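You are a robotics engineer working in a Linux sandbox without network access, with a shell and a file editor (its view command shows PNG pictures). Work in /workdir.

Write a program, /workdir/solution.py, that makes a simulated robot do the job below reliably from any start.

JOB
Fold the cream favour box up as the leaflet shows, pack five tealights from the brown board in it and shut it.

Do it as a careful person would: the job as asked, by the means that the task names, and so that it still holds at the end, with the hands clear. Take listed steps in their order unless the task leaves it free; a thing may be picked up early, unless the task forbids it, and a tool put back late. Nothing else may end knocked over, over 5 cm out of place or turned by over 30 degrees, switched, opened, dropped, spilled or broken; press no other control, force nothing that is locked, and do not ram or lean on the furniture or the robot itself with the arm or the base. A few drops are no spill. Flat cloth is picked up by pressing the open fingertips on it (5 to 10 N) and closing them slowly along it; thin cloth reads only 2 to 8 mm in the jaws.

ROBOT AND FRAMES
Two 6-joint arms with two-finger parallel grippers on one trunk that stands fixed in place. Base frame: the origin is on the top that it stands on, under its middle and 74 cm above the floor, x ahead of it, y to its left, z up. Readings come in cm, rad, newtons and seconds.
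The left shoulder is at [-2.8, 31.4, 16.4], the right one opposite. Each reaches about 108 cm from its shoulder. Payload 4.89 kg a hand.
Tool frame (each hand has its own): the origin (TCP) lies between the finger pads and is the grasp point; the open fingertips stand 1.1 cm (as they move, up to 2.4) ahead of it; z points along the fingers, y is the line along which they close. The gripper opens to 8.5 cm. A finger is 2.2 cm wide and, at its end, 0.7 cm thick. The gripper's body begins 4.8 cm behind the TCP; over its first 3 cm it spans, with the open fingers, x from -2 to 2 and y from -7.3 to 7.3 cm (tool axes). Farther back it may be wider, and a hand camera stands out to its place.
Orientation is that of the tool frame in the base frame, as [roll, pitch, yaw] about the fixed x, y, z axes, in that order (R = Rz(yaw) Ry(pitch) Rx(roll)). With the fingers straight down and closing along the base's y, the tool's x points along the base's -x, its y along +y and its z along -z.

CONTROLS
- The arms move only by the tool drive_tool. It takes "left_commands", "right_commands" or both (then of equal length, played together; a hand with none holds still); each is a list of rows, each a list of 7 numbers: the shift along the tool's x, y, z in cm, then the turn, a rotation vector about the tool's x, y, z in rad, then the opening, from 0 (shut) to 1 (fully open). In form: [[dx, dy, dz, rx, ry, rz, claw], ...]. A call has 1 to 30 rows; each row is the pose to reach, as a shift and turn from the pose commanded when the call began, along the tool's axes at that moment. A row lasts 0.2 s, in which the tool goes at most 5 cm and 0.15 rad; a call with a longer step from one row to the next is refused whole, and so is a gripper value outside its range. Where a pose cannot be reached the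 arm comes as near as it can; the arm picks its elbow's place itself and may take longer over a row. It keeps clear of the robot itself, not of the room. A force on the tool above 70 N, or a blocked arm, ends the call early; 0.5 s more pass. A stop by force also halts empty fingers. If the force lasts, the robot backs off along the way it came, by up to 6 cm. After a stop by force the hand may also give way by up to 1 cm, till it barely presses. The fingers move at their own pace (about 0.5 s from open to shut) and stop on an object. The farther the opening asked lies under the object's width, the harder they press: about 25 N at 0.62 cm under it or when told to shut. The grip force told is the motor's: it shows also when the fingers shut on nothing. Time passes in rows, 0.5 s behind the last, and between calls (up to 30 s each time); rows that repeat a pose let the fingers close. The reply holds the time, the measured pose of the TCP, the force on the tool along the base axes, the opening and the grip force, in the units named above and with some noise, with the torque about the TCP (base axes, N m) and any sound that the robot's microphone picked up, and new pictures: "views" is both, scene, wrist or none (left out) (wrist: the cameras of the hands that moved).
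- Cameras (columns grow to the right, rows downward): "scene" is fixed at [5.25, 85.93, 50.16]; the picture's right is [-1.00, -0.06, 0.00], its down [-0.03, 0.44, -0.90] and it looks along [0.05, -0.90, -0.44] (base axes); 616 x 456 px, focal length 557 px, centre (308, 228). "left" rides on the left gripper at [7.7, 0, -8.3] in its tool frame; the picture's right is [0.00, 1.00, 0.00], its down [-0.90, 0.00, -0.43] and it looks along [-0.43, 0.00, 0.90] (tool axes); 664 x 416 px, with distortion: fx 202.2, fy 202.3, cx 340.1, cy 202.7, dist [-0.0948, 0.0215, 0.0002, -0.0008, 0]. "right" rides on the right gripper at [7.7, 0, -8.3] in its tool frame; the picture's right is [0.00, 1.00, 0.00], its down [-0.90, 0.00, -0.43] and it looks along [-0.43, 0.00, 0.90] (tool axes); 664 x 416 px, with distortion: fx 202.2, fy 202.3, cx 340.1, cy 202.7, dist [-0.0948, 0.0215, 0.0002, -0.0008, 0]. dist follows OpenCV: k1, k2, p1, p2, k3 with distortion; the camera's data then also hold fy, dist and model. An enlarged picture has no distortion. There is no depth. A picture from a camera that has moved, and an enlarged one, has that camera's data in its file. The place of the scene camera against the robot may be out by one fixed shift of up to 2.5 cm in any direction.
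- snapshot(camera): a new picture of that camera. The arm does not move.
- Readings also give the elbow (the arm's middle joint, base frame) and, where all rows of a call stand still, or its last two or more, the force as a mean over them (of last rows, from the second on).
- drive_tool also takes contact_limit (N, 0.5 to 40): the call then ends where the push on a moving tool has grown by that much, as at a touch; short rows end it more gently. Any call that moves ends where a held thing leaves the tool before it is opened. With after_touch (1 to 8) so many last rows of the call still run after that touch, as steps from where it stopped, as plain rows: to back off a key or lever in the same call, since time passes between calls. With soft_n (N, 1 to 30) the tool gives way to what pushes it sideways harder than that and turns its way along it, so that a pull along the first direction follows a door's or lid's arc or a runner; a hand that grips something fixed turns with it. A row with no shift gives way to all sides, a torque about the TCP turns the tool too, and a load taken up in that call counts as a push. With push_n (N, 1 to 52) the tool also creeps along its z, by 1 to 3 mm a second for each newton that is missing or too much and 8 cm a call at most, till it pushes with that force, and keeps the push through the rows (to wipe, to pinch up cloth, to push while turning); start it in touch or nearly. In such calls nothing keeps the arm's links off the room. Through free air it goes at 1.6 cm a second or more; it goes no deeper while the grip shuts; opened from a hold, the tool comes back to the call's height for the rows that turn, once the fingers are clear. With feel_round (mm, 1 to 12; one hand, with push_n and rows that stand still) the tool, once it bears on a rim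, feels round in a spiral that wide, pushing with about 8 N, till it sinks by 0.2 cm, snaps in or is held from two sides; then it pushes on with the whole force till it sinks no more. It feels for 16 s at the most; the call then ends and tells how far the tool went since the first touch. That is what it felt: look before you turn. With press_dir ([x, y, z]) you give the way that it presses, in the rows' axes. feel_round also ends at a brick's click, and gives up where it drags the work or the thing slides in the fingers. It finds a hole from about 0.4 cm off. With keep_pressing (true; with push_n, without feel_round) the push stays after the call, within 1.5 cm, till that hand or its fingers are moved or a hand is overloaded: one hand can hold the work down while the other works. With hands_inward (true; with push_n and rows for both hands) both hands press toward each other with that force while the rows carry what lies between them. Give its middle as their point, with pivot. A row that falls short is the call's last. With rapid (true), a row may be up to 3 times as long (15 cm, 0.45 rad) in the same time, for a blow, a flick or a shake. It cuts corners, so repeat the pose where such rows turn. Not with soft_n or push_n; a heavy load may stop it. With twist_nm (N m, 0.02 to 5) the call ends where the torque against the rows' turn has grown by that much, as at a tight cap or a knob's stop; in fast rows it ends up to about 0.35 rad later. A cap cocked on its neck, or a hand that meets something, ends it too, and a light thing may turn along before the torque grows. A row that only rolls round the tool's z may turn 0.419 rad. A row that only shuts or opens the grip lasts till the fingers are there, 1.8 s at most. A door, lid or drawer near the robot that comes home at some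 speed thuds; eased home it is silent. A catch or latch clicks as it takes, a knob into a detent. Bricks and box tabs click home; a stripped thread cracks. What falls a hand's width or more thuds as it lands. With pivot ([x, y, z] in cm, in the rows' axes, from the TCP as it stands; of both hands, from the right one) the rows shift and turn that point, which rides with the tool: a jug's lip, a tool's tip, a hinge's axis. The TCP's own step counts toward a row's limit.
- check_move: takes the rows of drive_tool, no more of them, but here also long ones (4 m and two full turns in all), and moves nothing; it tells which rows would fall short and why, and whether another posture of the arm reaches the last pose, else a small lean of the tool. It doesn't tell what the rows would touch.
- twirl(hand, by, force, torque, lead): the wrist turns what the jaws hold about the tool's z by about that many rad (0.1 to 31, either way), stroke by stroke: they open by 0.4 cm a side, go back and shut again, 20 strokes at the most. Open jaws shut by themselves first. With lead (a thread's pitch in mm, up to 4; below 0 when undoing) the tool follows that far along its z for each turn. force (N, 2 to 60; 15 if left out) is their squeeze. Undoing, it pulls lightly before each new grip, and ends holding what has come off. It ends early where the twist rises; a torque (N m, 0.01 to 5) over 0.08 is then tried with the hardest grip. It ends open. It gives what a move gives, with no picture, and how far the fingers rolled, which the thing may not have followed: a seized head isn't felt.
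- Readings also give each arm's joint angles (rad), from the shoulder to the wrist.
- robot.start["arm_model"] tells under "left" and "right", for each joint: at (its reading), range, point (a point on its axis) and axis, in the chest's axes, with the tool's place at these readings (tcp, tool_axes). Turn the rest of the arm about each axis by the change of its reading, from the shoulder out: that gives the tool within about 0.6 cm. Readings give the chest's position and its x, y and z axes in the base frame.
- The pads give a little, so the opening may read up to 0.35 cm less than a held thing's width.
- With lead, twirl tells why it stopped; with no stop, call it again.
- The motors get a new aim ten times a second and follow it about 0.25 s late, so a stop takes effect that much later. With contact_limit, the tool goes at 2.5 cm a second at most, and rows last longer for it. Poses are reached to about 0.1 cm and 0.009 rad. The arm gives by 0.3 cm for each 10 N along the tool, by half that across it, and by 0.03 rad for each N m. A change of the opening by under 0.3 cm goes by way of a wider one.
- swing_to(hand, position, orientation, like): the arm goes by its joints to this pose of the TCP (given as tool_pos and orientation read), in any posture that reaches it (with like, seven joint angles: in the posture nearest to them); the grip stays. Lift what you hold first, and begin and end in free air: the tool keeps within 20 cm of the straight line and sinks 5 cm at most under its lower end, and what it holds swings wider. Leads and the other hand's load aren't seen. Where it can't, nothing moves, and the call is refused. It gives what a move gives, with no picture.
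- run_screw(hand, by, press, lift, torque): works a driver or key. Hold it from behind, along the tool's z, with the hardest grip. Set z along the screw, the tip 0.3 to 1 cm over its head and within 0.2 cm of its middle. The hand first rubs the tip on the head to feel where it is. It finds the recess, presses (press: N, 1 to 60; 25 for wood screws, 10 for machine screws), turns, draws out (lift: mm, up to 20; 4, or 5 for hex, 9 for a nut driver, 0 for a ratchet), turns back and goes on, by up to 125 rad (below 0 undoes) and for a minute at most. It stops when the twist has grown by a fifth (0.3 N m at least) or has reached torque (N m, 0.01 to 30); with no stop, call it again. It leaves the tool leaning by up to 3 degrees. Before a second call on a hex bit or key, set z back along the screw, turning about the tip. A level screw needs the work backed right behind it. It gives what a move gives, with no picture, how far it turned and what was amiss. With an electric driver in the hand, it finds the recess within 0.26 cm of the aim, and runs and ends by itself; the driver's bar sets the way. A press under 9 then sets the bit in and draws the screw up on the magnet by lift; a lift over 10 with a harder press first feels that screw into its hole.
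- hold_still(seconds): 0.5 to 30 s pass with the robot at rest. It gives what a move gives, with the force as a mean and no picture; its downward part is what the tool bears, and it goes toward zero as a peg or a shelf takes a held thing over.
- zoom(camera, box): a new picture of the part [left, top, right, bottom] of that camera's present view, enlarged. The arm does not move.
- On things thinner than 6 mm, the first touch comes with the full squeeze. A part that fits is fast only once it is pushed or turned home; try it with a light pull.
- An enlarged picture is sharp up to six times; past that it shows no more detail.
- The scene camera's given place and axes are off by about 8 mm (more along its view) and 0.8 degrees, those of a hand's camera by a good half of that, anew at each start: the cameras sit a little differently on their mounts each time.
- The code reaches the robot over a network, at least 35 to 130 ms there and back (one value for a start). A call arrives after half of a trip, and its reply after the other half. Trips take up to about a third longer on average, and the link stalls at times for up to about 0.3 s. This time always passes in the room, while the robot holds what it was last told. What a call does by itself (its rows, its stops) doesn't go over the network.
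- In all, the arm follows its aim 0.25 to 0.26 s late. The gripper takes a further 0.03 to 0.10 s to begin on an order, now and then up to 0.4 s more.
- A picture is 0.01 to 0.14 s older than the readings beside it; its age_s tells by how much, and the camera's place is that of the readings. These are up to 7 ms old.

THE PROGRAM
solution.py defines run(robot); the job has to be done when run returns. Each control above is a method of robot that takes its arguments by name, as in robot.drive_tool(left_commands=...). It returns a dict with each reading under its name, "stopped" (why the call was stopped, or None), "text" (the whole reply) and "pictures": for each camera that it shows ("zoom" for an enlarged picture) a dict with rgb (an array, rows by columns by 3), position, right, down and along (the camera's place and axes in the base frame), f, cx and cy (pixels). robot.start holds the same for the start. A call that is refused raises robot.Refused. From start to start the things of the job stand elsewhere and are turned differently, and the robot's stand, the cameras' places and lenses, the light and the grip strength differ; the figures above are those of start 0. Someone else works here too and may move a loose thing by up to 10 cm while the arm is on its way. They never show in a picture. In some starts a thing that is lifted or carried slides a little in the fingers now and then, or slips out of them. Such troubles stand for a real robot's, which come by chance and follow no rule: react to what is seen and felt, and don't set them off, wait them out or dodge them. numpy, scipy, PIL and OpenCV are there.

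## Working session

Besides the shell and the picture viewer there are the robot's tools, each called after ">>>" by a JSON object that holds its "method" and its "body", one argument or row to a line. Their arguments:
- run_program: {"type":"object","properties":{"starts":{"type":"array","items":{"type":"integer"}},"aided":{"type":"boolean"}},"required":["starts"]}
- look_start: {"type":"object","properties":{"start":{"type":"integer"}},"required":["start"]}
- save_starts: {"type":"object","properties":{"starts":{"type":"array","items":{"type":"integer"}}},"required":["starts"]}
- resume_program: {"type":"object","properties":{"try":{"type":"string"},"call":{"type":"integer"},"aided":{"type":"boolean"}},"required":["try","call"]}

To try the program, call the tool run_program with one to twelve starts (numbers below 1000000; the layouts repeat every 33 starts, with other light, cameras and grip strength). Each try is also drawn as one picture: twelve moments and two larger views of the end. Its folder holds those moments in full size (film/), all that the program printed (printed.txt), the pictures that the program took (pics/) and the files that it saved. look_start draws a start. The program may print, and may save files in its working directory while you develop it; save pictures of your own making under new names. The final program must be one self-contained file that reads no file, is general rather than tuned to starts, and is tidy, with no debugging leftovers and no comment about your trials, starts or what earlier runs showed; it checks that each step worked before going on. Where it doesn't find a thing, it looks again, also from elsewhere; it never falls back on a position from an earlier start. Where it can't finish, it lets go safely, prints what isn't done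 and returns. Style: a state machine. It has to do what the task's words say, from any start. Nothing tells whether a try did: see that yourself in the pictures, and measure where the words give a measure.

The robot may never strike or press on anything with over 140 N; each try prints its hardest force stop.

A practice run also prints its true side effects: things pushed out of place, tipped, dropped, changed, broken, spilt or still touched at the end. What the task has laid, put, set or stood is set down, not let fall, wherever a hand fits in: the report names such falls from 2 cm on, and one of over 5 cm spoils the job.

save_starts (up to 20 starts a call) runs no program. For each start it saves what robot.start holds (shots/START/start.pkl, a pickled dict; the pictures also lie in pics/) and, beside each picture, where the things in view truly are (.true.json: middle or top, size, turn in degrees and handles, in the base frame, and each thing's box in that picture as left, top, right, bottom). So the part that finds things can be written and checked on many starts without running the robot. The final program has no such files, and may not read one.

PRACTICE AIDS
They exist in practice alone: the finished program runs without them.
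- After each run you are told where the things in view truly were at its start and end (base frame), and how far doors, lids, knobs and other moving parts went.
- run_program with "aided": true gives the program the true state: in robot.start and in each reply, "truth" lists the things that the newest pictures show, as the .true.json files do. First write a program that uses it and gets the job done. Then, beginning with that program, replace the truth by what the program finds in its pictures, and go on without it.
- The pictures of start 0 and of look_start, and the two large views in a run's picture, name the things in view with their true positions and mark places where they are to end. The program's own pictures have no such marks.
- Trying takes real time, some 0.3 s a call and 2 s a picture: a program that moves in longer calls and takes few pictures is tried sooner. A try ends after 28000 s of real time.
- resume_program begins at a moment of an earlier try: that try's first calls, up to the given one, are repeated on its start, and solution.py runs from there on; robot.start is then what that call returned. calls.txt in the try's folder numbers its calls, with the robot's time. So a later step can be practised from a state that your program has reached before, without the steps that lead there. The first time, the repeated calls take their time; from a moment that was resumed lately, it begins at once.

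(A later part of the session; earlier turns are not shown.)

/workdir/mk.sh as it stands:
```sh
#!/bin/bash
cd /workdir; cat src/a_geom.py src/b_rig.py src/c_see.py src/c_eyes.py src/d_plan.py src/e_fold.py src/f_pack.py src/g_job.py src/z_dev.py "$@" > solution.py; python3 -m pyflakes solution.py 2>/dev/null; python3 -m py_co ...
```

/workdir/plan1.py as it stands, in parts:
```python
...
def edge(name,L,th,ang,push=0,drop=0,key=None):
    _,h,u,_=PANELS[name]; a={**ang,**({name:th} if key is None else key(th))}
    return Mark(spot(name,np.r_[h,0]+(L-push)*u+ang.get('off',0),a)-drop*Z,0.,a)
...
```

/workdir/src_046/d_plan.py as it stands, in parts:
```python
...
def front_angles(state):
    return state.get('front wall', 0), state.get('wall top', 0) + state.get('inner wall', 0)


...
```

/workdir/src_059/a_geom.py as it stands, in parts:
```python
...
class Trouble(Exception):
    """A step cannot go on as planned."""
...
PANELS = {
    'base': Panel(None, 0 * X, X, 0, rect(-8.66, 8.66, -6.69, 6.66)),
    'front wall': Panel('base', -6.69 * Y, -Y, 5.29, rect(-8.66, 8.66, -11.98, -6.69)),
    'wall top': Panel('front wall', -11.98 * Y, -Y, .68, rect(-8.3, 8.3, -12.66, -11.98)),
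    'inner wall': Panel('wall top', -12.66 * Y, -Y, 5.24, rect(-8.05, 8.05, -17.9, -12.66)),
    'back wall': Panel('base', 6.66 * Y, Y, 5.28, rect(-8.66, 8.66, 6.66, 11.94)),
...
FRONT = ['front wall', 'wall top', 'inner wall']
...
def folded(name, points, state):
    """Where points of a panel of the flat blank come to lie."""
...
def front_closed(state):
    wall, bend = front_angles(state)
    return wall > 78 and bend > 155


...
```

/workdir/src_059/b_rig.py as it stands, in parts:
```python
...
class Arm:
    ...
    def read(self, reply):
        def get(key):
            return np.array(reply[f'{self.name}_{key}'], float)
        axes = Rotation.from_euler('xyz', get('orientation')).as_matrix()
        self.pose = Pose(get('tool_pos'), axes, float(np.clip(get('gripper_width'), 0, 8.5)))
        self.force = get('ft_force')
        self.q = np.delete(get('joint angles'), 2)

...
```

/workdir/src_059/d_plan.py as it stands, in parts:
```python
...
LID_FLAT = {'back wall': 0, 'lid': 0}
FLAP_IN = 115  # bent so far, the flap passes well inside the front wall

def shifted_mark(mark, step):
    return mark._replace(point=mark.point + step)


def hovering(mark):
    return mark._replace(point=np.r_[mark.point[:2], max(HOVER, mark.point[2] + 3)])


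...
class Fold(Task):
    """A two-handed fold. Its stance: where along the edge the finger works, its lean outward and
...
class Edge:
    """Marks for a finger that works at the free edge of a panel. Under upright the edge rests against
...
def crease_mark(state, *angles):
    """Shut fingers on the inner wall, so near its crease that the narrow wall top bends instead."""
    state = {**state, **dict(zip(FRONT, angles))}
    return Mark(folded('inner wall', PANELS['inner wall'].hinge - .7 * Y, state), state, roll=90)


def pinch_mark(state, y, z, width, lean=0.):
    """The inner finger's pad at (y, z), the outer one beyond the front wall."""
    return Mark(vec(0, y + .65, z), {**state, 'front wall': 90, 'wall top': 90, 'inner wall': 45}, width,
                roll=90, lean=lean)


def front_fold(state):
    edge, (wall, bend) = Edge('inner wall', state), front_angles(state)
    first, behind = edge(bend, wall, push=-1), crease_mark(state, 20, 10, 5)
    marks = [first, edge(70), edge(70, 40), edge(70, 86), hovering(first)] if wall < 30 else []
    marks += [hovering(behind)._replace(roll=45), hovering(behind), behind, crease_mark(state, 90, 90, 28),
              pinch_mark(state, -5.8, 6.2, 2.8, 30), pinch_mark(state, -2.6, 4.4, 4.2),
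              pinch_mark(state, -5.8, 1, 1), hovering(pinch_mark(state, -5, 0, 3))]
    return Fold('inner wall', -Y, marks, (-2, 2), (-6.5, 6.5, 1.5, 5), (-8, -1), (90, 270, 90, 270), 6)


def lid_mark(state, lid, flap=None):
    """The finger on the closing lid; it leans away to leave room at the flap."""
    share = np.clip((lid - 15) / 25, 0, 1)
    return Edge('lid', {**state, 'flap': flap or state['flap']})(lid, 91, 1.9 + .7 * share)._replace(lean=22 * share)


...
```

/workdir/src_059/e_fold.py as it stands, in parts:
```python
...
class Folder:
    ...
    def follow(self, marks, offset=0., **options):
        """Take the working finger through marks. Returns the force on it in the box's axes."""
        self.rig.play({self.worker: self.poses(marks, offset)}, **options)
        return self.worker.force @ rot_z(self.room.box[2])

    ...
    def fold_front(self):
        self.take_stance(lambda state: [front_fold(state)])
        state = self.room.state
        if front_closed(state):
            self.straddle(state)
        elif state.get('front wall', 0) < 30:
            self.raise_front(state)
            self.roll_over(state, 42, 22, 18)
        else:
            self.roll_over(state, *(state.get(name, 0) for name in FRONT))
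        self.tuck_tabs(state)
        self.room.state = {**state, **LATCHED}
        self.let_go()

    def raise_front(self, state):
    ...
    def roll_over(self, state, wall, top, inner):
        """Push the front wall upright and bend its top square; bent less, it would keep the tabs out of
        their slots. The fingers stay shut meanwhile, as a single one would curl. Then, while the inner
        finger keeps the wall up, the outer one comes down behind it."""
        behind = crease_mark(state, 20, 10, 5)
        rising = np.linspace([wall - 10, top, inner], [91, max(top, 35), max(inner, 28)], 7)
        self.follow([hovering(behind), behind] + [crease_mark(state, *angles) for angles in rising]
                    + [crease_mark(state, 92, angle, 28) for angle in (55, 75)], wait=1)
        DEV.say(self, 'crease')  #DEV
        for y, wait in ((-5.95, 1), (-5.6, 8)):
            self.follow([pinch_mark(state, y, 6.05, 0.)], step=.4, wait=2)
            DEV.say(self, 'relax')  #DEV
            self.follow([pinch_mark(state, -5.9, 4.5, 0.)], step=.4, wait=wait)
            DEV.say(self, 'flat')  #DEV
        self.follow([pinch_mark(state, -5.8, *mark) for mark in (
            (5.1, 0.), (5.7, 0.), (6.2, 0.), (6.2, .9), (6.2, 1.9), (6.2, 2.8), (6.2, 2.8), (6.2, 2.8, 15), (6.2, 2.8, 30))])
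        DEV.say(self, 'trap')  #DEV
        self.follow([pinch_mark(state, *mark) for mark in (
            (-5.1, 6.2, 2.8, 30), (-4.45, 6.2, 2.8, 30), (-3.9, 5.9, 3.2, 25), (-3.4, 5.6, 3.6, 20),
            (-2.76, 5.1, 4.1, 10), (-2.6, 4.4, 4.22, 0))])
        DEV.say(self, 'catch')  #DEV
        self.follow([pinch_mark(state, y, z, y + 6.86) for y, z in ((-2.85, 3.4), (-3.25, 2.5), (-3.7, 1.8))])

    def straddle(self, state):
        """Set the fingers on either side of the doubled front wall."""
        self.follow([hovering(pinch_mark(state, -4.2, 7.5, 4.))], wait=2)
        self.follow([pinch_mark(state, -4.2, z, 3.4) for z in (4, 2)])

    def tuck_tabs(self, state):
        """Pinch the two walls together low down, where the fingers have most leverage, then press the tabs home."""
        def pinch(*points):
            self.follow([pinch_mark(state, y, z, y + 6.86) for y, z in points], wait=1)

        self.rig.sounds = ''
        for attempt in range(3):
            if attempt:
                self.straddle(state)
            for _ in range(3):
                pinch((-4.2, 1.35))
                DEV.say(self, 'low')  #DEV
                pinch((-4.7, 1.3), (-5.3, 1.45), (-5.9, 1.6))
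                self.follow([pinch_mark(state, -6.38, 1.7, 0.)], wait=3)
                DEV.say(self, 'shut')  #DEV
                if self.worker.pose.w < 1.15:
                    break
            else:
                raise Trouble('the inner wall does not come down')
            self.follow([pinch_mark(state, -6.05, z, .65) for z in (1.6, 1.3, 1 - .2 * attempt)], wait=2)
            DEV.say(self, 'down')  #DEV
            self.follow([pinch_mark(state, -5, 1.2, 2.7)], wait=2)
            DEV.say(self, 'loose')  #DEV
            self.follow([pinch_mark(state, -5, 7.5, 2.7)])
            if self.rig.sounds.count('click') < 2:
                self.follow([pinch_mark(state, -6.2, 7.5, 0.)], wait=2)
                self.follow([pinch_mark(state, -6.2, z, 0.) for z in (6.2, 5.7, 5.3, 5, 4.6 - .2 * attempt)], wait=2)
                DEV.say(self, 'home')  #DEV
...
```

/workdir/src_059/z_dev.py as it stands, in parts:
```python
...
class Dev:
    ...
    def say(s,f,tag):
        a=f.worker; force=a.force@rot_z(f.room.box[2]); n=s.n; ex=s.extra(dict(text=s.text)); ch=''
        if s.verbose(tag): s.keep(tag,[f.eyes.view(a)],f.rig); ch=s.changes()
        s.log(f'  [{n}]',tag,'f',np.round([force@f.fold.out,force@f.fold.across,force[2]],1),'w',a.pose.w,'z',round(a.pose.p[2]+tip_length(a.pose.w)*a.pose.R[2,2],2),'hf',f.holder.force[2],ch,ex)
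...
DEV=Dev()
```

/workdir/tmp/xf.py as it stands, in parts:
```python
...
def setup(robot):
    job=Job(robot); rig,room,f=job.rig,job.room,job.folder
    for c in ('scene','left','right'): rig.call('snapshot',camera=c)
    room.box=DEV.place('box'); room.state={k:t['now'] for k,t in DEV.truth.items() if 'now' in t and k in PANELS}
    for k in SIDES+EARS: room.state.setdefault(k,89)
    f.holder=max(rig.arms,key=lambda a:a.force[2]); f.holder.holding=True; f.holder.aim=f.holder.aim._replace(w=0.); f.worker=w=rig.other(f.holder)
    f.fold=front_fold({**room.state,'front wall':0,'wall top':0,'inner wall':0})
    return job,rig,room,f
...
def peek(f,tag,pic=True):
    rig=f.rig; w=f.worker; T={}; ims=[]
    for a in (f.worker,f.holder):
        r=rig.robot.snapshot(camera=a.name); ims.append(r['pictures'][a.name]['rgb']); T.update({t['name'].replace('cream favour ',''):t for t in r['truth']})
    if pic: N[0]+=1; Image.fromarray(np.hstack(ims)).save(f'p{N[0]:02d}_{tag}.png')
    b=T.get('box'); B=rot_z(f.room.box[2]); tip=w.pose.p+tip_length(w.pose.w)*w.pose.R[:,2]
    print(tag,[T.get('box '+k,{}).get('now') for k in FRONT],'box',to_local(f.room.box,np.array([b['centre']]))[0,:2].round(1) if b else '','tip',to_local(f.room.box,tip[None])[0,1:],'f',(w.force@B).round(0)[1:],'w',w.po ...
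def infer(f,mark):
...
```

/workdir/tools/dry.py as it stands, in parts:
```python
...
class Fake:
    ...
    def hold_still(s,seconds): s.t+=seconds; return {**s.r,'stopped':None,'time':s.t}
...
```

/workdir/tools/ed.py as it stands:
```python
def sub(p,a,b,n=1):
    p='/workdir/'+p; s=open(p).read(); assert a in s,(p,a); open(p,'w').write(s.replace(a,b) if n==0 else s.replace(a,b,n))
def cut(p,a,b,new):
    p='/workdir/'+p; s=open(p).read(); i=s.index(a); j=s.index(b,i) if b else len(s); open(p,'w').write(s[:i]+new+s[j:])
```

>>> {"method": "resume_program", "body": {
  "try": "059_start2009",
  "call": 218,
  "aided": true
}}

```text
start 2009: the program ran to its end; ended at 500 s after 32 calls; force stops 0; side effects: favour is still touched; favour inner is still touched; favour roll is still touched; picture: runs/063_start2009/film.png
truly, at the start (base frame, cm): cream favour box middle [16.7, -26.5, 0.2], turned 169.0 degrees; tealight middle [15.4, 20.0, 1.9], turned 54.0 degrees; cream favour box inside top [16.7, -26.6, 0.3], turned 169.0 degrees; tealight middle [15.8, 29.0, 1.9], turned 71.0 degrees; tealight middle [7.6, 24.9, 1.9], turned 88.0 degrees; cream favour box inner wall middle [19.6, -11.5, 0.2], turned to 0.0 degrees (shut 90.0, open 0.0); cream favour box left front ear middle [29.6, -19.5, 0.2], turned to -0.0 degrees (shut 90.0, open 0.0); cream favour box wall top middle [19.0, -14.4, 0.2], turned to -0.0 degrees (shut 90.0, open 0.0); large taped parcel middle [30.0, 83.0, 9.0], turned 178.0 degrees; cream favour box front wall middle [18.5, -17.3, 0.2], turned to -0.0 degrees (shut 90.0, open 0.0)
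truly, at the end (base frame, cm): cream favour box middle [21.6, -5.9, 0.1], turned -152.0 degrees; tealight middle [15.4, 20.0, 1.9], turned 54.0 degrees; cream favour box inside top [21.6, -6.1, 0.3], turned -152.0 degrees; tealight middle [-0.2, 29.7, 1.9], turned 122.0 degrees; tealight middle [-0.6, 20.7, 1.9], turned 105.0 degrees; tealight middle [15.8, 29.0, 1.9], turned 71.0 degrees; tealight middle [7.6, 24.9, 1.9], turned 88.0 degrees; cream favour box inner wall middle [19.4, -1.9, 3.3], turned to 52.9 degrees (shut 90.0, open 0.0); cream favour box wall top middle [18.5, -0.2, 5.4], turned to 92.9 degrees (shut 90.0, open 0.0); cream favour box front wall middle [18.4, 0.0, 2.8], turned to 88.3 degrees (shut 90.0, open 0.0); cream favour box back wall middle [26.0, -14.1, 0.1], turned to 0.2 degrees (shut 90.0, open 0.0); cream favour box left back ear middle [29.7, -8.9, 2.8], turned to 85.8 degrees (shut 90.0, open 0.0); cream favour box right back ear middle [19.6, -14.3, 2.8], turned to 87.9 degrees (shut 90.0, open 0.0); cream favour box left front ear middle [23.6, 2.4, 2.8], turned to 89.5 degrees (shut 90.0, open 0.0); cream favour box right side middle [13.9, -10.0, 2.8], turned to 89.8 degrees (shut 90.0, open 0.0); cream favour box left side middle [29.2, -1.8, 2.8], turned to 89.7 degrees (shut 90.0, open 0.0)
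truly, parts that move: cream favour box inner wall turns from 90 (shut) to 0 (open) degrees: 0 at the start, 0 to 52.9 on the way, 52.9 at the end; cream favour box left front ear turns from 90 (shut) to 0 (open) degrees: -0 at the start, -65.4 to 149.3 on the way, 89.5 at the end; cream favour box wall top turns from 90 (shut) to 0 (open) degrees: -0 at the start, -0 to 96.4 on the way, 92.9 at the end; cream favour box front wall turns from 90 (shut) to 0 (open) degrees: -0 at the start, -0.1 to 91.2 on the way, 88.3 at the end; cream favour box back wall turns from 90 (shut) to 0 (open) degrees: -0 at the start, -1.1 to 1 on the way, 0.2 at the end; cream favour box left side turns from 90 (shut) to 0 (open) degrees: -0 at the start, -0 to 156.9 on the way, 89.7 at the end; cream favour box left back ear turns from 90 (shut) to 0 (open) degrees: 0 at the start, -65.4 to 149.7 on the way, 85.8 at the end; cream favour box lid turns from 90 (shut) to 0 (open) degrees: -0 at the start, -1.1 to -0 on the way, -0.1 at the end
stance [ 0.54 -4.   -3.68  1.5 ] offset y,z [0.12 0.17] cost 0.02
trap [78.6, 65.8, 31.2] box [0. 0.] tip [-6.82  5.43] f [-1.  6.] w 3.08 2.8
c [86.9, 61.1, 31.1] box [0. 0.] tip [-6.11  5.36] f [-2.  4.] w 2.99 2.8
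c [90.5, 58.1, 30.2] box [0. 0.] tip [-5.61  5.52] f [-6.  5.] w 3.06 2.8
c [90.7, 64.7, 30.2] box [0. 0.] tip [-5.23  5.22] f [-6.  4.] w 3.68 3.2
c [89.7, 65.7, 31.3] box [0. 0.] tip [-4.81  5.09] f [0. 5.] w 3.83 3.6
c [89.3, 69.1, 33.4] box [0. 0.] tip [-4.64  4.96] f [0. 4.] w 4.21 4.1
c [90.2, 74.9, 34.2] box [0. 0.] tip [-4.48  4.68] f [-1.  5.] w 4.46 4.22
c [86.1, 86.1, 39.4] box [0. 0.] tip [-4.5   3.63] f [2. 5.] w 4.31 4.01
c [87.2, 86.1, 50.0] box [0. 0.] tip [-4.59  2.89] f [2. 6.] w 4.0 3.61
c [88.3, 92.9, 52.9] box [0. 0.] tip [-4.68  2.23] f [ 7. 10.] w 3.62 3.16
```

>>> {"method": "resume_program", "body": {
  "try": "059_start2011",
  "call": 226,
  "aided": true
}}

```text
start 2011: the program ran to its end; ended at 523 s after 34 calls; force stops 0; side effects: favour is still touched; favour front is still touched; favour inner is still touched; picture: runs/064_start2011/film.png
truly, at the start (base frame, cm): cream favour box middle [11.7, 22.5, 0.2], turned 171.0 degrees; tealight middle [3.3, -13.8, 1.9], turned -123.0 degrees; cream favour box inside top [11.7, 22.4, 0.3], turned 171.0 degrees; tealight middle [3.4, -22.8, 1.9], turned -106.0 degrees; tealight middle [11.3, -18.2, 1.9], turned -89.0 degrees; tealight middle [19.3, -13.7, 1.9], turned -72.0 degrees; tealight middle [19.4, -22.7, 1.9], turned -55.0 degrees; box leaflet middle [40.0, -3.4, 13.3], turned -98.0 degrees; cream favour box left lid wing middle [18.9, 2.8, 0.2], turned to 0.0 degrees (shut 90.0, open 0.0); cream favour box left back ear middle [21.4, 11.7, 0.2], turned to 0.0 degrees (shut 90.0, open 0.0)
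truly, at the end (base frame, cm): cream favour box middle [28.0, 26.8, 0.2], turned 105.0 degrees; tealight middle [3.3, -13.8, 1.9], turned -123.0 degrees; cream favour box inside top [27.8, 26.8, 0.3], turned 105.0 degrees; tealight middle [3.4, -22.8, 1.9], turned -106.0 degrees; tealight middle [11.3, -18.2, 1.9], turned -89.0 degrees; tealight middle [19.3, -13.7, 1.9], turned -72.0 degrees; tealight middle [19.4, -22.7, 1.9], turned -55.0 degrees; cream favour box wall top middle [34.1, 28.4, 5.4], turned to 98.1 degrees (shut 90.0, open 0.0); cream favour box inner wall middle [32.3, 27.9, 3.2], turned to 45.9 degrees (shut 90.0, open 0.0); cream favour box front wall middle [34.4, 28.5, 2.8], turned to 90.4 degrees (shut 90.0, open 0.0); cream favour box back wall middle [19.0, 24.4, 0.2], turned to 0.0 degrees (shut 90.0, open 0.0); cream favour box left back ear middle [23.2, 19.6, 2.8], turned to 86.1 degrees (shut 90.0, open 0.0); cream favour box right front ear middle [32.7, 33.9, 2.8], turned to 90.0 degrees (shut 90.0, open 0.0); cream favour box right back ear middle [20.2, 30.7, 2.8], turned to 85.9 degrees (shut 90.0, open 0.0); cream favour box left front ear middle [35.6, 22.9, 2.8], turned to 90.0 degrees (shut 90.0, open 0.0); cream favour box left side middle [30.2, 18.5, 2.8], turned to 90.2 degrees (shut 90.0, open 0.0)
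truly, parts that move: cream favour box left lid wing turns from 90 (shut) to 0 (open) degrees: 0 at the start, 0 to 0.2 on the way, 0.2 at the end; cream favour box left back ear turns from 90 (shut) to 0 (open) degrees: 0 at the start, -61.1 to 149.2 on the way, 86.1 at the end; cream favour box left side turns from 90 (shut) to 0 (open) degrees: -0 at the start, -0 to 155.5 on the way, 90.2 at the end; cream favour box back wall turns from 90 (shut) to 0 (open) degrees: -0 at the start, -0.3 to 1.2 on the way, 0 at the end; cream favour box lid turns from 90 (shut) to 0 (open) degrees: -0 at the start, -0.2 to 1.1 on the way, -0.2 at the end; cream favour box right back ear turns from 90 (shut) to 0 (open) degrees: 0 at the start, -54.1 to 149.4 on the way, 85.9 at the end; cream favour box right side turns from 90 (shut) to 0 (open) degrees: -0 at the start, -0 to 154.4 on the way, 90.6 at the end; cream favour box front wall turns from 90 (shut) to 0 (open) degrees: -0 at the start, -0.2 to 90.5 on the way, 90.4 at the end
stance [ 1.42 -4.    6.82  3.5 ] offset y,z [0.07 0.15] cost 0.01
trap [79.6, 77.9, 7.0] box [0. 0.] tip [-6.86  5.47] f [-0.  3.] w 2.86 2.8
c [87.4, 74.5, 7.0] box [0. 0.] tip [-6.1   5.41] f [-1.  2.] w 2.83 2.8
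c [89.5, 74.2, 6.8] box [0. 0.] tip [-5.51  5.42] f [0. 2.] w 2.83 2.8
c [90.4, 79.3, 7.6] box [0. 0.] tip [-5.21  5.17] f [-0.  2.] w 3.19 3.2
c [90.4, 83.9, 8.4] box [0. 0.] tip [-4.95  4.96] f [-2.  1.] w 3.64 3.6
c [90.3, 87.9, 9.2] box [0. 0.] tip [-4.65  4.88] f [-0.  2.] w 4.16 4.1
c [90.4, 94.8, 10.2] box [0. 0.] tip [-4.63  4.66] f [-0.  1.] w 4.16 4.22
c [90.5, 98.4, 20.4] box [0. 0.] tip [-4.66  3.67] f [1. 5.] w 4.16 4.01
c [90.4, 98.2, 34.4] box [0. 0.] tip [-4.98  2.86] f [2. 4.] w 3.69 3.61
c [90.4, 98.1, 45.9] box [-0.  -0.1] tip [-5.3   2.23] f [1. 3.] w 3.18 3.16
```

```bash
cd /workdir && cat > tools/mo.py <<'E'
import sys,glob
from PIL import Image
fs=[f for a in sys.argv[1:] for f in sorted(glob.glob(a))]
ims=[]
for f in fs:
    im=Image.open(f); a=im.crop((190,130,490,380)); b=im.crop((664,0,1328,416)).resize((399,250)); m=Image.new('RGB',(700,250)); m.paste(a,(0,0)); m.paste(b,(300,0)); ims.append(m)
m=Image.new('RGB',(1400,250*((len(ims)+1)//2)))
for i,im in enumerate(ims): m.paste(im,((i%2)*700,(i//2)*250))
m.save('/workdir/tmp/m1.png')
E
python3 tools/mo.py 'runs/063_start2009/p0[137]*' 'runs/064_start2011/p0[137]*'
cat > tmp/x1.py <<'E'
def run(robot):
    job,rig,room,f=setup(robot); state=room.state
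    dy,dz=infer(f,pinch_mark(state,-5.8,6.2,2.8,30)); f.worker.aim=f.worker.aim._replace(w=2.8); off=dy*Y+dz*Z
    f.follow([pinch_mark(state,*mark) for mark in ((-5.1, 6.2, 2.8, 30), (-4.45, 6.2, 2.8, 30), (-3.9, 5.9, 3.2, 25), (-3.4, 5.6, 3.6, 20),(-2.76, 5.1, 4.1, 10), (-2.6, 4.4, 4.22, 0))],off)
    f.follow([pinch_mark(state, y, z, y + 6.86) for y, z in ((-2.85, 3.4), (-3.25, 2.5), (-3.7, 1.8))],off)
    def pinch(*points): f.follow([pinch_mark(state, y, z, y + 6.86) for y, z in points], off, wait=1)
    for _ in range(3):
        pinch((-4.2, 1.35)); peek(f,'low')
        pinch((-4.7, 1.3), (-5.3, 1.45), (-5.9, 1.6)); peek(f,'mid'); print(rig.robot.hold_still(seconds=.5)[f.worker.name+'_finger_force'])
        f.follow([pinch_mark(state, -6.38, 1.7, 0.)], off, wait=3); peek(f,'shut'); print(rig.robot.hold_still(seconds=.5)[f.worker.name+'_finger_force'])
E
./mk.sh tmp/xf.py tmp/x1.py
```

```text
(no output)
```

View /workdir/tmp/m1.png

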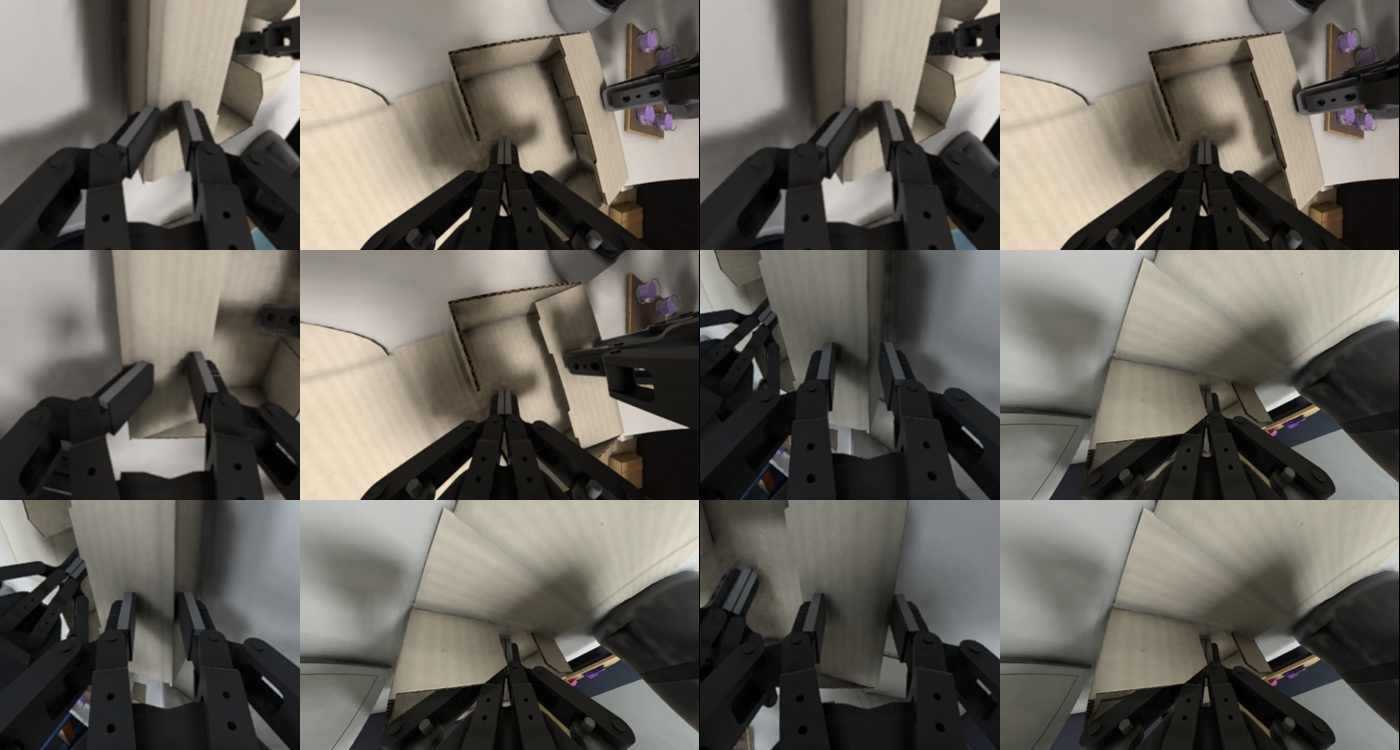

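>>> {"method": "resume_program", "body": {
  "try": "059_start2011",
  "call": 226,
  "aided": true
}}

```text
start 2011: the program ran to its end; ended at 536 s after 40 calls; force stops 0; side effects: favour is still touched; favour front is still touched; favour inner is still touched; picture: runs/065_start2011/film.png
truly, at the start (base frame, cm): cream favour box middle [11.7, 22.5, 0.2], turned 171.0 degrees; tealight middle [3.3, -13.8, 1.9], turned -123.0 degrees; cream favour box inside top [11.7, 22.4, 0.3], turned 171.0 degrees; tealight middle [3.4, -22.8, 1.9], turned -106.0 degrees; tealight middle [11.3, -18.2, 1.9], turned -89.0 degrees; tealight middle [19.3, -13.7, 1.9], turned -72.0 degrees; tealight middle [19.4, -22.7, 1.9], turned -55.0 degrees; box leaflet middle [40.0, -3.4, 13.3], turned -98.0 degrees; cream favour box left lid wing middle [18.9, 2.8, 0.2], turned to 0.0 degrees (shut 90.0, open 0.0); cream favour box left back ear middle [21.4, 11.7, 0.2], turned to 0.0 degrees (shut 90.0, open 0.0)
truly, at the end (base frame, cm): cream favour box middle [27.9, 26.9, 0.2], turned 105.0 degrees; tealight middle [3.3, -13.8, 1.9], turned -123.0 degrees; cream favour box inside top [27.8, 26.8, 0.3], turned 105.0 degrees; tealight middle [3.4, -22.8, 1.9], turned -106.0 degrees; tealight middle [11.3, -18.2, 1.9], turned -89.0 degrees; tealight middle [19.3, -13.7, 1.9], turned -72.0 degrees; cream favour box inner wall middle [33.7, 28.4, 3.1], turned to 109.3 degrees (shut 90.0, open 0.0); cream favour box front wall middle [34.4, 28.5, 2.9], turned to 90.0 degrees (shut 90.0, open 0.0); cream favour box wall top middle [34.0, 28.5, 5.6], turned to 70.8 degrees (shut 90.0, open 0.0); cream favour box right front ear middle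 [32.6, 34.0, 2.9], turned to 89.6 degrees (shut 90.0, open 0.0); cream favour box back wall middle [18.9, 24.5, 0.2], turned to 0.4 degrees (shut 90.0, open 0.0); cream favour box left back ear middle [23.0, 19.7, 2.8], turned to 86.1 degrees (shut 90.0, open 0.0); cream favour box right back ear middle [20.2, 30.7, 2.8], turned to 85.9 degrees (shut 90.0, open 0.0); cream favour box left side middle [30.1, 18.5, 2.9], turned to 90.1 degrees (shut 90.0, open 0.0); cream favour box right side middle [25.8, 35.2, 2.9], turned to 90.6 degrees (shut 90.0, open 0.0); cream favour box lid middle [10.4, 22.3, 0.2], turned to -0.0 degrees (shut 90.0, open 0.0)
truly, parts that move: cream favour box left lid wing turns from 90 (shut) to 0 (open) degrees: 0 at the start, 0 to 0 on the way, 0 at the end; cream favour box left back ear turns from 90 (shut) to 0 (open) degrees: 0 at the start, 0 to 86.1 on the way, 86.1 at the end; cream favour box wall top turns from 90 (shut) to 0 (open) degrees: 77.9 at the start, 70.7 to 97.9 on the way, 70.8 at the end; cream favour box inner wall turns from 90 (shut) to 0 (open) degrees: 7 at the start, 7 to 109.4 on the way, 109.3 at the end; cream favour box front wall turns from 90 (shut) to 0 (open) degrees: 79.8 at the start, 79.6 to 90.5 on the way, 90 at the end; cream favour box back wall turns from 90 (shut) to 0 (open) degrees: 0.2 at the start, 0 to 0.7 on the way, 0.4 at the end; cream favour box right back ear turns from 90 (shut) to 0 (open) degrees: 85.9 at the start, 85.9 to 85.9 on the way, 85.9 at the end; cream favour box right front ear turns from 90 (shut) to 0 (open) degrees: 89.1 at the start, 89.1 to 90 on the way, 89.6 at the end
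stance [ 1.42 -4.    6.82  3.5 ] offset y,z [0.07 0.15] cost 0.01
low [90.2, 97.5, 56.9] box [0. 0.] tip [-5.47  1.63] f [2. 2.] w 2.75 2.66
mid [88.9, 91.3, 70.8] box [-0.  -0.4] tip [-6.14  1.77] f [4. 1.] w 2.2 0.96
20.0
shut [88.8, 89.8, 73.0] box [-0.  -0.4] tip [-6.16  1.79] f [2. 1.] w 2.13 0.0
18.2
low [89.0, 91.1, 63.5] box [0. 0.] tip [-5.54  1.7 ] f [1. 3.] w 2.75 2.66
mid [88.8, 85.4, 79.5] box [ 0.  -0.2] tip [-6.11  1.77] f [3. 1.] w 2.02 0.96
17.3
shut [88.8, 84.5, 80.7] box [ 0.  -0.2] tip [-6.12  1.77] f [3. 0.] w 1.96 0.0
16.8
low [89.8, 84.8, 70.1] box [ 0.  -0.2] tip [-5.6  1.6] f [-2.  2.] w 2.79 2.66
mid [89.3, 72.4, 100.3] box [ 0.  -0.2] tip [-6.27  1.84] f [-2. -1.] w 1.46 0.96
12.8
shut [90.0, 70.7, 109.4] box [ 0.1 -0. ] tip [-6.37  1.83] f [-3. -2.] w 0.97 0.0
20.9
```

```bash
cd /workdir && cat > tmp/x1.py <<'E'
def run(robot):
    job,rig,room,f=setup(robot); state=room.state
    if f.worker.pose.w>2:
        dy,dz=infer(f,pinch_mark(state,-5.8,6.2,2.8,30)); f.worker.aim=f.worker.aim._replace(w=2.8); off=dy*Y+dz*Z
        f.follow([pinch_mark(state,*mark) for mark in ((-5.1, 6.2, 2.8, 30), (-4.45, 6.2, 2.8, 30), (-3.9, 5.9, 3.2, 25), (-3.4, 5.6, 3.6, 20),(-2.76, 5.1, 4.1, 10), (-2.6, 4.4, 4.22, 0))],off)
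        f.follow([pinch_mark(state, y, z, y + 6.86) for y, z in ((-2.85, 3.4), (-3.25, 2.5), (-3.7, 1.8))],off)
        def pinch(*points): f.follow([pinch_mark(state, y, z, y + 6.86) for y, z in points], off, wait=1)
        for _ in range(2):
            pinch((-4.2, 1.35)); peek(f,'low')
            pinch((-4.7, 1.3), (-5.3, 1.45), (-5.9, 1.6)); peek(f,'mid')
            for z in (1.7,2,2.3,1.7):
                f.follow([pinch_mark(state, -6.38, z, 0.)], off, wait=1); peek(f,'shut')
        return
    behind = crease_mark(state, 20, 10, 5); wall,top,inner=42,22,18
    dy,dz=infer(f,hovering(behind)); f.worker.aim=f.worker.aim._replace(w=0.); off=dy*Y+dz*Z; peek(f,'start')
    rising = np.linspace([wall - 10, top, inner], [91, max(top, 35), max(inner, 28)], 7)
    f.follow([hovering(behind), behind] + [crease_mark(state, *angles) for angles in rising] + [crease_mark(state, 92, angle, 28) for angle in (55, 75)], off, wait=1); peek(f,'crease')
    for y, wait in ((-5.95, 1), (-5.6, 8)):
        f.follow([pinch_mark(state, y, 6.05, 0.)], off, step=.4, wait=2); peek(f,'relax')
        f.follow([pinch_mark(state, -5.9, 4.5, 0.)], off, step=.4, wait=wait); peek(f,'flat')
    for marks in (((5.1, 0.), (5.7, 0.), (6.2, 0.)), ((6.2, .9),), ((6.2, 1.9),), ((6.2, 2.8), (6.2, 2.8)), ((6.2, 2.8, 15), (6.2, 2.8, 30))):
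        f.follow([pinch_mark(state, -5.8, *mark) for mark in marks],off); peek(f,'open')
E
./mk.sh tmp/xf.py tmp/x1.py
```

```text
(no output)
```

>>> {"method": "resume_program", "body": {
  "try": "059_start2011",
  "call": 226,
  "aided": true
}}

```text
start 2011: the program ran to its end; ended at 533 s after 43 calls; force stops 0; side effects: favour is still touched; favour front is still touched; favour inner is still touched; picture: runs/066_start2011/film.png
truly, at the start (base frame, cm): cream favour box middle [11.7, 22.5, 0.2], turned 171.0 degrees; tealight middle [3.3, -13.8, 1.9], turned -123.0 degrees; cream favour box inside top [11.7, 22.4, 0.3], turned 171.0 degrees; tealight middle [3.4, -22.8, 1.9], turned -106.0 degrees; tealight middle [11.3, -18.2, 1.9], turned -89.0 degrees; tealight middle [19.3, -13.7, 1.9], turned -72.0 degrees; tealight middle [19.4, -22.7, 1.9], turned -55.0 degrees; box leaflet middle [40.0, -3.4, 13.3], turned -98.0 degrees; cream favour box left lid wing middle [18.9, 2.8, 0.2], turned to 0.0 degrees (shut 90.0, open 0.0); cream favour box left back ear middle [21.4, 11.7, 0.2], turned to 0.0 degrees (shut 90.0, open 0.0)
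truly, at the end (base frame, cm): cream favour box middle [28.0, 26.8, 0.2], turned 105.0 degrees; tealight middle [3.3, -13.8, 1.9], turned -123.0 degrees; cream favour box inside top [27.8, 26.8, 0.4], turned 105.0 degrees; tealight middle [3.4, -22.8, 1.9], turned -106.0 degrees; tealight middle [11.3, -18.2, 1.9], turned -89.0 degrees; tealight middle [19.3, -13.7, 1.9], turned -72.0 degrees; cream favour box inner wall middle [33.8, 28.3, 3.2], turned to 108.4 degrees (shut 90.0, open 0.0); cream favour box front wall middle [34.4, 28.5, 3.0], turned to 89.9 degrees (shut 90.0, open 0.0); cream favour box wall top middle [34.1, 28.4, 5.7], turned to 71.7 degrees (shut 90.0, open 0.0); cream favour box right front ear middle [32.7, 33.9, 2.9], turned to 89.6 degrees (shut 90.0, open 0.0); cream favour box back wall middle [19.0, 24.5, 0.2], turned to 0.6 degrees (shut 90.0, open 0.0); cream favour box left back ear middle [23.1, 19.6, 2.8], turned to 86.1 degrees (shut 90.0, open 0.0); cream favour box right back ear middle [20.2, 30.7, 2.8], turned to 85.9 degrees (shut 90.0, open 0.0); cream favour box left side middle [30.1, 18.4, 2.9], turned to 90.1 degrees (shut 90.0, open 0.0); cream favour box right side middle [25.8, 35.1, 2.9], turned to 90.5 degrees (shut 90.0, open 0.0); cream favour box lid middle [10.4, 22.3, 0.2], turned to -0.0 degrees (shut 90.0, open 0.0)
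truly, parts that move: cream favour box left lid wing turns from 90 (shut) to 0 (open) degrees: 0 at the start, 0 to 0 on the way, 0 at the end; cream favour box left back ear turns from 90 (shut) to 0 (open) degrees: 0 at the start, 0 to 86.1 on the way, 86.1 at the end; cream favour box wall top turns from 90 (shut) to 0 (open) degrees: 77.9 at the start, 70.4 to 97.9 on the way, 71.7 at the end; cream favour box inner wall turns from 90 (shut) to 0 (open) degrees: 7 at the start, 7 to 109.7 on the way, 108.4 at the end; cream favour box front wall turns from 90 (shut) to 0 (open) degrees: 79.8 at the start, 79.6 to 90.5 on the way, 89.9 at the end; cream favour box back wall turns from 90 (shut) to 0 (open) degrees: 0.2 at the start, 0 to 3.7 on the way, 0.6 at the end; cream favour box right back ear turns from 90 (shut) to 0 (open) degrees: 85.9 at the start, 85.9 to 85.9 on the way, 85.9 at the end; cream favour box right front ear turns from 90 (shut) to 0 (open) degrees: 89.1 at the start, 89.1 to 90 on the way, 89.6 at the end
stance [ 1.42 -4.    6.82  3.5 ] offset y,z [0.07 0.15] cost 0.01
low [90.2, 97.5, 56.9] box [0. 0.] tip [-5.47  1.63] f [2. 2.] w 2.75 2.66
mid [88.9, 91.3, 70.8] box [-0.  -0.4] tip [-6.14  1.77] f [4. 1.] w 2.2 0.96
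shut [88.8, 90.4, 72.0] box [-0.  -0.4] tip [-6.15  1.78] f [3. 0.] w 2.15 0.0
shut [88.8, 84.1, 81.4] box [-0.  -0.4] tip [-6.2   2.15] f [1. 0.] w 1.97 0.0
shut [88.9, 78.8, 89.5] box [-0.  -0.4] tip [-6.29  2.53] f [ 1. -1.] w 1.74 0.0
shut [88.9, 78.5, 90.0] box [-0.  -0.4] tip [-6.34  1.92] f [-2.  1.] w 1.71 0.0
low [90.4, 79.8, 74.7] box [ 0.  -0.2] tip [-5.63  1.67] f [-5.  3.] w 2.78 2.66
mid [88.9, 77.9, 91.0] box [ 0.  -0.2] tip [-6.19  1.74] f [ 3. -0.] w 1.71 0.96
shut [89.4, 71.1, 102.9] box [ 0.  -0.2] tip [-6.33  1.94] f [-1. -0.] w 1.36 0.0
shut [89.9, 70.5, 109.5] box [-0.  -0.1] tip [-6.37  2.1 ] f [-1. -4.] w 0.92 0.0
shut [89.9, 70.4, 109.7] box [-0.  -0.1] tip [-6.41  2.31] f [ 1. -7.] w 0.92 0.0
shut [89.9, 71.7, 108.4] box [-0.  -0.1] tip [-6.4   1.87] f [-2. -1.] w 0.92 0.0
```

>>> {"method": "resume_program", "body": {
  "try": "059_start2009",
  "call": 212,
  "aided": true
}}

```text
start 2009: the program ran to its end; ended at 492 s after 35 calls; force stops 0; side effects: favour is still touched; favour roll is still touched; favour inner is still touched; picture: runs/067_start2009/film.png
truly, at the start (base frame, cm): cream favour box middle [16.7, -26.5, 0.2], turned 169.0 degrees; tealight middle [15.4, 20.0, 1.9], turned 54.0 degrees; cream favour box inside top [16.7, -26.6, 0.3], turned 169.0 degrees; tealight middle [15.8, 29.0, 1.9], turned 71.0 degrees; tealight middle [7.6, 24.9, 1.9], turned 88.0 degrees; cream favour box inner wall middle [19.6, -11.5, 0.2], turned to 0.0 degrees (shut 90.0, open 0.0); cream favour box left front ear middle [29.6, -19.5, 0.2], turned to -0.0 degrees (shut 90.0, open 0.0); cream favour box wall top middle [19.0, -14.4, 0.2], turned to -0.0 degrees (shut 90.0, open 0.0); large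 taped parcel middle [30.0, 83.0, 9.0], turned 178.0 degrees; cream favour box front wall middle [18.5, -17.3, 0.2], turned to -0.0 degrees (shut 90.0, open 0.0)
truly, at the end (base frame, cm): cream favour box middle [21.6, -5.9, 0.1], turned -152.0 degrees; tealight middle [15.4, 20.0, 1.9], turned 54.0 degrees; cream favour box inside top [21.6, -6.1, 0.3], turned -152.0 degrees; tealight middle [-0.2, 29.7, 1.9], turned 122.0 degrees; tealight middle [-0.6, 20.7, 1.9], turned 105.0 degrees; tealight middle [15.8, 29.0, 1.9], turned 71.0 degrees; tealight middle [7.6, 24.9, 1.9], turned 88.0 degrees; cream favour box wall top middle [18.0, 0.7, 5.5], turned to 66.9 degrees (shut 90.0, open 0.0); cream favour box inner wall middle [19.4, -1.8, 6.0], turned to 29.0 degrees (shut 90.0, open 0.0); cream favour box back wall middle [26.0, -14.1, 0.1], turned to 0.2 degrees (shut 90.0, open 0.0); cream favour box front wall middle [18.1, 0.5, 2.8], turned to 77.8 degrees (shut 90.0, open 0.0); cream favour box left back ear middle [29.7, -8.9, 2.8], turned to 85.8 degrees (shut 90.0, open 0.0); cream favour box right back ear middle [19.6, -14.3, 2.8], turned to 87.9 degrees (shut 90.0, open 0.0); cream favour box right front ear middle [13.5, -3.0, 2.8], turned to 89.2 degrees (shut 90.0, open 0.0); cream favour box left front ear middle [23.6, 2.4, 2.8], turned to 88.9 degrees (shut 90.0, open 0.0); cream favour box left side middle [29.2, -1.8, 2.8], turned to 90.1 degrees (shut 90.0, open 0.0)
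truly, parts that move: cream favour box inner wall turns from 90 (shut) to 0 (open) degrees: 0 at the start, 0 to 45.4 on the way, 29 at the end; cream favour box left front ear turns from 90 (shut) to 0 (open) degrees: -0 at the start, -65.4 to 149.3 on the way, 88.9 at the end; cream favour box wall top turns from 90 (shut) to 0 (open) degrees: -0 at the start, -0 to 96.2 on the way, 66.9 at the end; cream favour box front wall turns from 90 (shut) to 0 (open) degrees: -0 at the start, -0.1 to 91.1 on the way, 77.8 at the end; cream favour box back wall turns from 90 (shut) to 0 (open) degrees: -0 at the start, -1.1 to 1 on the way, 0.2 at the end; cream favour box left side turns from 90 (shut) to 0 (open) degrees: -0 at the start, -0 to 156.9 on the way, 90.1 at the end; cream favour box left back ear turns from 90 (shut) to 0 (open) degrees: 0 at the start, -65.4 to 149.7 on the way, 85.8 at the end; cream favour box lid turns from 90 (shut) to 0 (open) degrees: -0 at the start, -1.1 to -0 on the way, -0 at the end
stance [ 0.35 -4.   -3.9   1.5 ] offset y,z [ 0.09 -0.05] cost 0.01
start [48.5, 7.9, 22.8] box [0. 0.] tip [-13.48   9.03] f [0. 0.] w 0.0 0.0
crease [91.1, 46.5, 45.4] box [0. 0.] tip [-5.58  6.03] f [-7. 12.] w 0.0 0.0
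relax [90.7, 37.1, 41.9] box [0. 0.] tip [-5.71  6.28] f [-3.  5.] w 0.0 0.0
flat [90.5, 96.2, 35.1] box [-0.1  0. ] tip [-5.41  5.32] f [ 1. 19.] w 0.0 0.0
relax [82.7, 60.1, 31.0] box [-0.1  0. ] tip [-5.33  6.2 ] f [0. 0.] w 0.0 0.0
flat [79.3, 76.5, 40.1] box [-0.1  0. ] tip [-5.56  5.41] f [-1. 20.] w 0.0 0.0
open [72.6, 63.0, 34.8] box [-0.1  0. ] tip [-5.55  6.31] f [-1.  1.] w 0.0 0.0
open [71.0, 64.5, 34.9] box [-0.1  0. ] tip [-6.    6.32] f [-0.  0.] w 0.98 0.9
open [68.6, 65.6, 35.5] box [-0.1  0. ] tip [-6.42  6.33] f [0. 1.] w 1.9 1.9
open [66.0, 67.5, 36.7] box [-0.1  0. ] tip [-6.94  6.22] f [-1.  2.] w 2.74 2.8
open [77.8, 66.9, 29.0] box [-0.1  0. ] tip [-6.8   5.46] f [-1.  4.] w 3.05 2.8
```

```bash
cd /workdir && python3 - <<'E'
exec(open('tools/ed.py').read())
f='src/e_fold.py'
sub(f,'''        if front_closed(state):
            self.straddle(state)
        elif state.get('front wall', 0) < 30:
            self.raise_front(state)
            self.roll_over(state, 42, 22, 18)
        else:
            self.roll_over(state, *(state.get(name, 0) for name in FRONT))
''','''        if front_closed(state):
            self.straddle(state)
        elif front_creased(state):
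            self.follow([hovering(scoop_mark(state))] * 3 + [shifted_mark(scoop_mark(state), z * Z) for z in (2, 1, 0)])
            self.catch_front(state)
        elif state.get('front wall', 0) < 30:
            self.raise_front(state)
            self.roll_over(state, 42, 22, 18)
        else:
            self.roll_over(state, *(state.get(name, 0) for name in FRONT))
''')
cut(f,"        self.follow([pinch_mark(state, -5.8, *mark) for mark in (","    def straddle",'''        self.follow([pinch_mark(state, -5.8, z, 0.) for z in (5.1, 5.7)]
                    + [pinch_mark(state, -5.8, 6.2, min(width, SPAN)) for width in np.arange(0, SPAN + 1, .7)]
                    + [pinch_mark(state, -5.8, 6.2, SPAN, lean) for lean in (15, 30)])
        DEV.say(self, 'trap')  #DEV
        self.catch_front(state)

    def catch_front(self, state):
        """The outer finger brings the front wall upright, and the inner one takes the inner wall down."""
        self.follow([pinch_mark(state, y, z, SPAN, lean) for y, z, lean in (
            (-3.2, 6.2, 30), (-2.9, 5.7, 20), (-2.7, 5.1, 10), (-2.6, 4.4, 0))], step=.7)
        DEV.say(self, 'catch')  #DEV
        self.follow([pinch_mark(state, y, z, y + 6.86) for y, z in ((-2.85, 3.4), (-3.25, 2.5), (-3.7, 1.8))])

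''')
cut(f,"            for _ in range(3):\n                pinch((-4.2","            self.follow([pinch_mark(state, -6.05, z, .65)","            self.pinch_front(state)\n")
cut(f,"    def tuck_tabs","        self.rig.sounds = ''",'''    def pinch_front(self, state):
        """Pinch the two walls together low down, where the fingers have most leverage. The tabs drag on
        the base, so each stroke that falls short also lifts the inner wall a little."""
        def pinch(*points):
            self.follow([pinch_mark(state, y, z, y + 6.86) for y, z in points], wait=1)

        for _ in range(8):
            pinch((-4.2, 1.35))
            DEV.say(self, 'low')  #DEV
            if self.worker.pose.w > 3.1:
                raise Trouble('a finger is caught on the front wall')
            pinch((-4.7, 1.3), (-5.3, 1.45), (-5.9, 1.6))
            for z, wait in ((1.7, 3), (2., 1), (2.3, 1)):
                self.follow([pinch_mark(state, -6.38, z, 0.)], wait=wait)
                DEV.say(self, 'shut')  #DEV
                if self.worker.pose.w < 1.15:
                    return
        raise Trouble('the inner wall does not come down')

    def tuck_tabs(self, state):
        """Close the front wall and press its tabs home until they click."""
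''')
f='src/d_plan.py'
sub(f,"FLAP_IN = 115","SPAN = 4.2  # the opening that takes in the front wall and the half bent inner wall\nFLAP_IN = 115")
cut(f,"def front_fold","def lid_mark",'''def front_creased(state):
    wall, bend = front_angles(state)
    return wall > 25 and bend > 90


def scoop_mark(state):
    """The open fingers on either side of the ridge of a front wall that has sprung back."""
    _, y, z = folded('front wall', PANELS['wall top'].hinge, state)
    return pinch_mark(state, y + 2.9, min(z + 1.5, 6.2), SPAN, 30)._replace(state=state)


def front_fold(state):
    edge, (wall, bend) = Edge('inner wall', state), front_angles(state)
    first, behind = edge(bend, wall, push=-1), crease_mark(state, 20, 10, 5)
    if front_creased(state):
        marks = [scoop_mark(state), hovering(scoop_mark(state))]
    else:
        marks = [first, edge(70), edge(70, 40), edge(70, 86), hovering(first)] if wall < 30 else []
        marks += [hovering(behind)._replace(roll=45), hovering(behind), behind, crease_mark(state, 90, 90, 28)]
    marks += [pinch_mark(state, -5.8, 6.2, SPAN, 30), pinch_mark(state, -2.6, 4.4, SPAN),
              pinch_mark(state, -5.8, 1, 1), hovering(pinch_mark(state, -5, 0, 3))]
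    return Fold('inner wall', -Y, marks, (-2, 2), (-6.5, 6.5, 1.5, 5), (-8, -1), (90, 270, 90, 270), 6)


''')
E
sed -n '/def fold_front/,/def shut_lid/p' src/e_fold.py | grep -v DEV | tail -32
cat > tmp/x1.py <<'E'
def run(robot):
    job,rig,room,f=setup(robot); state=room.state
    DEV.say=lambda f,tag: peek(f,tag)
    behind = crease_mark(state, 20, 10, 5); f.worker.aim=f.worker.aim._replace(w=0.)
    creased=front_creased(state)
    infer(f,hovering(behind)._replace(roll=45 if creased else 90)); peek(f,'start')
    if creased:
        f.follow([hovering(scoop_mark(state))] * 3 + [shifted_mark(scoop_mark(state), z * Z) for z in (2, 1, 0)]); peek(f,'scoop')
        f.catch_front(state)
    else: f.roll_over(state,42,22,18)
    f.tuck_tabs(state); print(rig.sounds); peek(f,'end')
E
./mk.sh tmp/xf.py tmp/x1.py
```

```text
        for _ in range(8):
            pinch((-4.2, 1.35))
            if self.worker.pose.w > 3.1:
                raise Trouble('a finger is caught on the front wall')
            pinch((-4.7, 1.3), (-5.3, 1.45), (-5.9, 1.6))
            for z, wait in ((1.7, 3), (2., 1), (2.3, 1)):
                self.follow([pinch_mark(state, -6.38, z, 0.)], wait=wait)
                if self.worker.pose.w < 1.15:
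                    return
        raise Trouble('the inner wall does not come down')

    def tuck_tabs(self, state):
        """Close the front wall and press its tabs home until they click."""
        self.rig.sounds = ''
        for attempt in range(3):
            if attempt:
                self.straddle(state)
            self.pinch_front(state)
            self.follow([pinch_mark(state, -6.05, z, .65) for z in (1.6, 1.3, 1 - .2 * attempt)], wait=2)
            self.follow([pinch_mark(state, -5, 1.2, 2.7)], wait=2)
            self.follow([pinch_mark(state, -5, 7.5, 2.7)])
            if self.rig.sounds.count('click') < 2:
                self.follow([pinch_mark(state, -6.2, 7.5, 0.)], wait=2)
                self.follow([pinch_mark(state, -6.2, z, 0.) for z in (6.2, 5.7, 5.3, 5, 4.6 - .2 * attempt)], wait=2)
                self.follow([pinch_mark(state, -6.2, z, 0.) for z in (6, 7.5)])
            self.clicked = 'click' in self.rig.sounds
            if self.clicked:
                break
        self.follow([hovering(pinch_mark(state, -5, 7.5, 0.))])

    def shut_lid(self):
```

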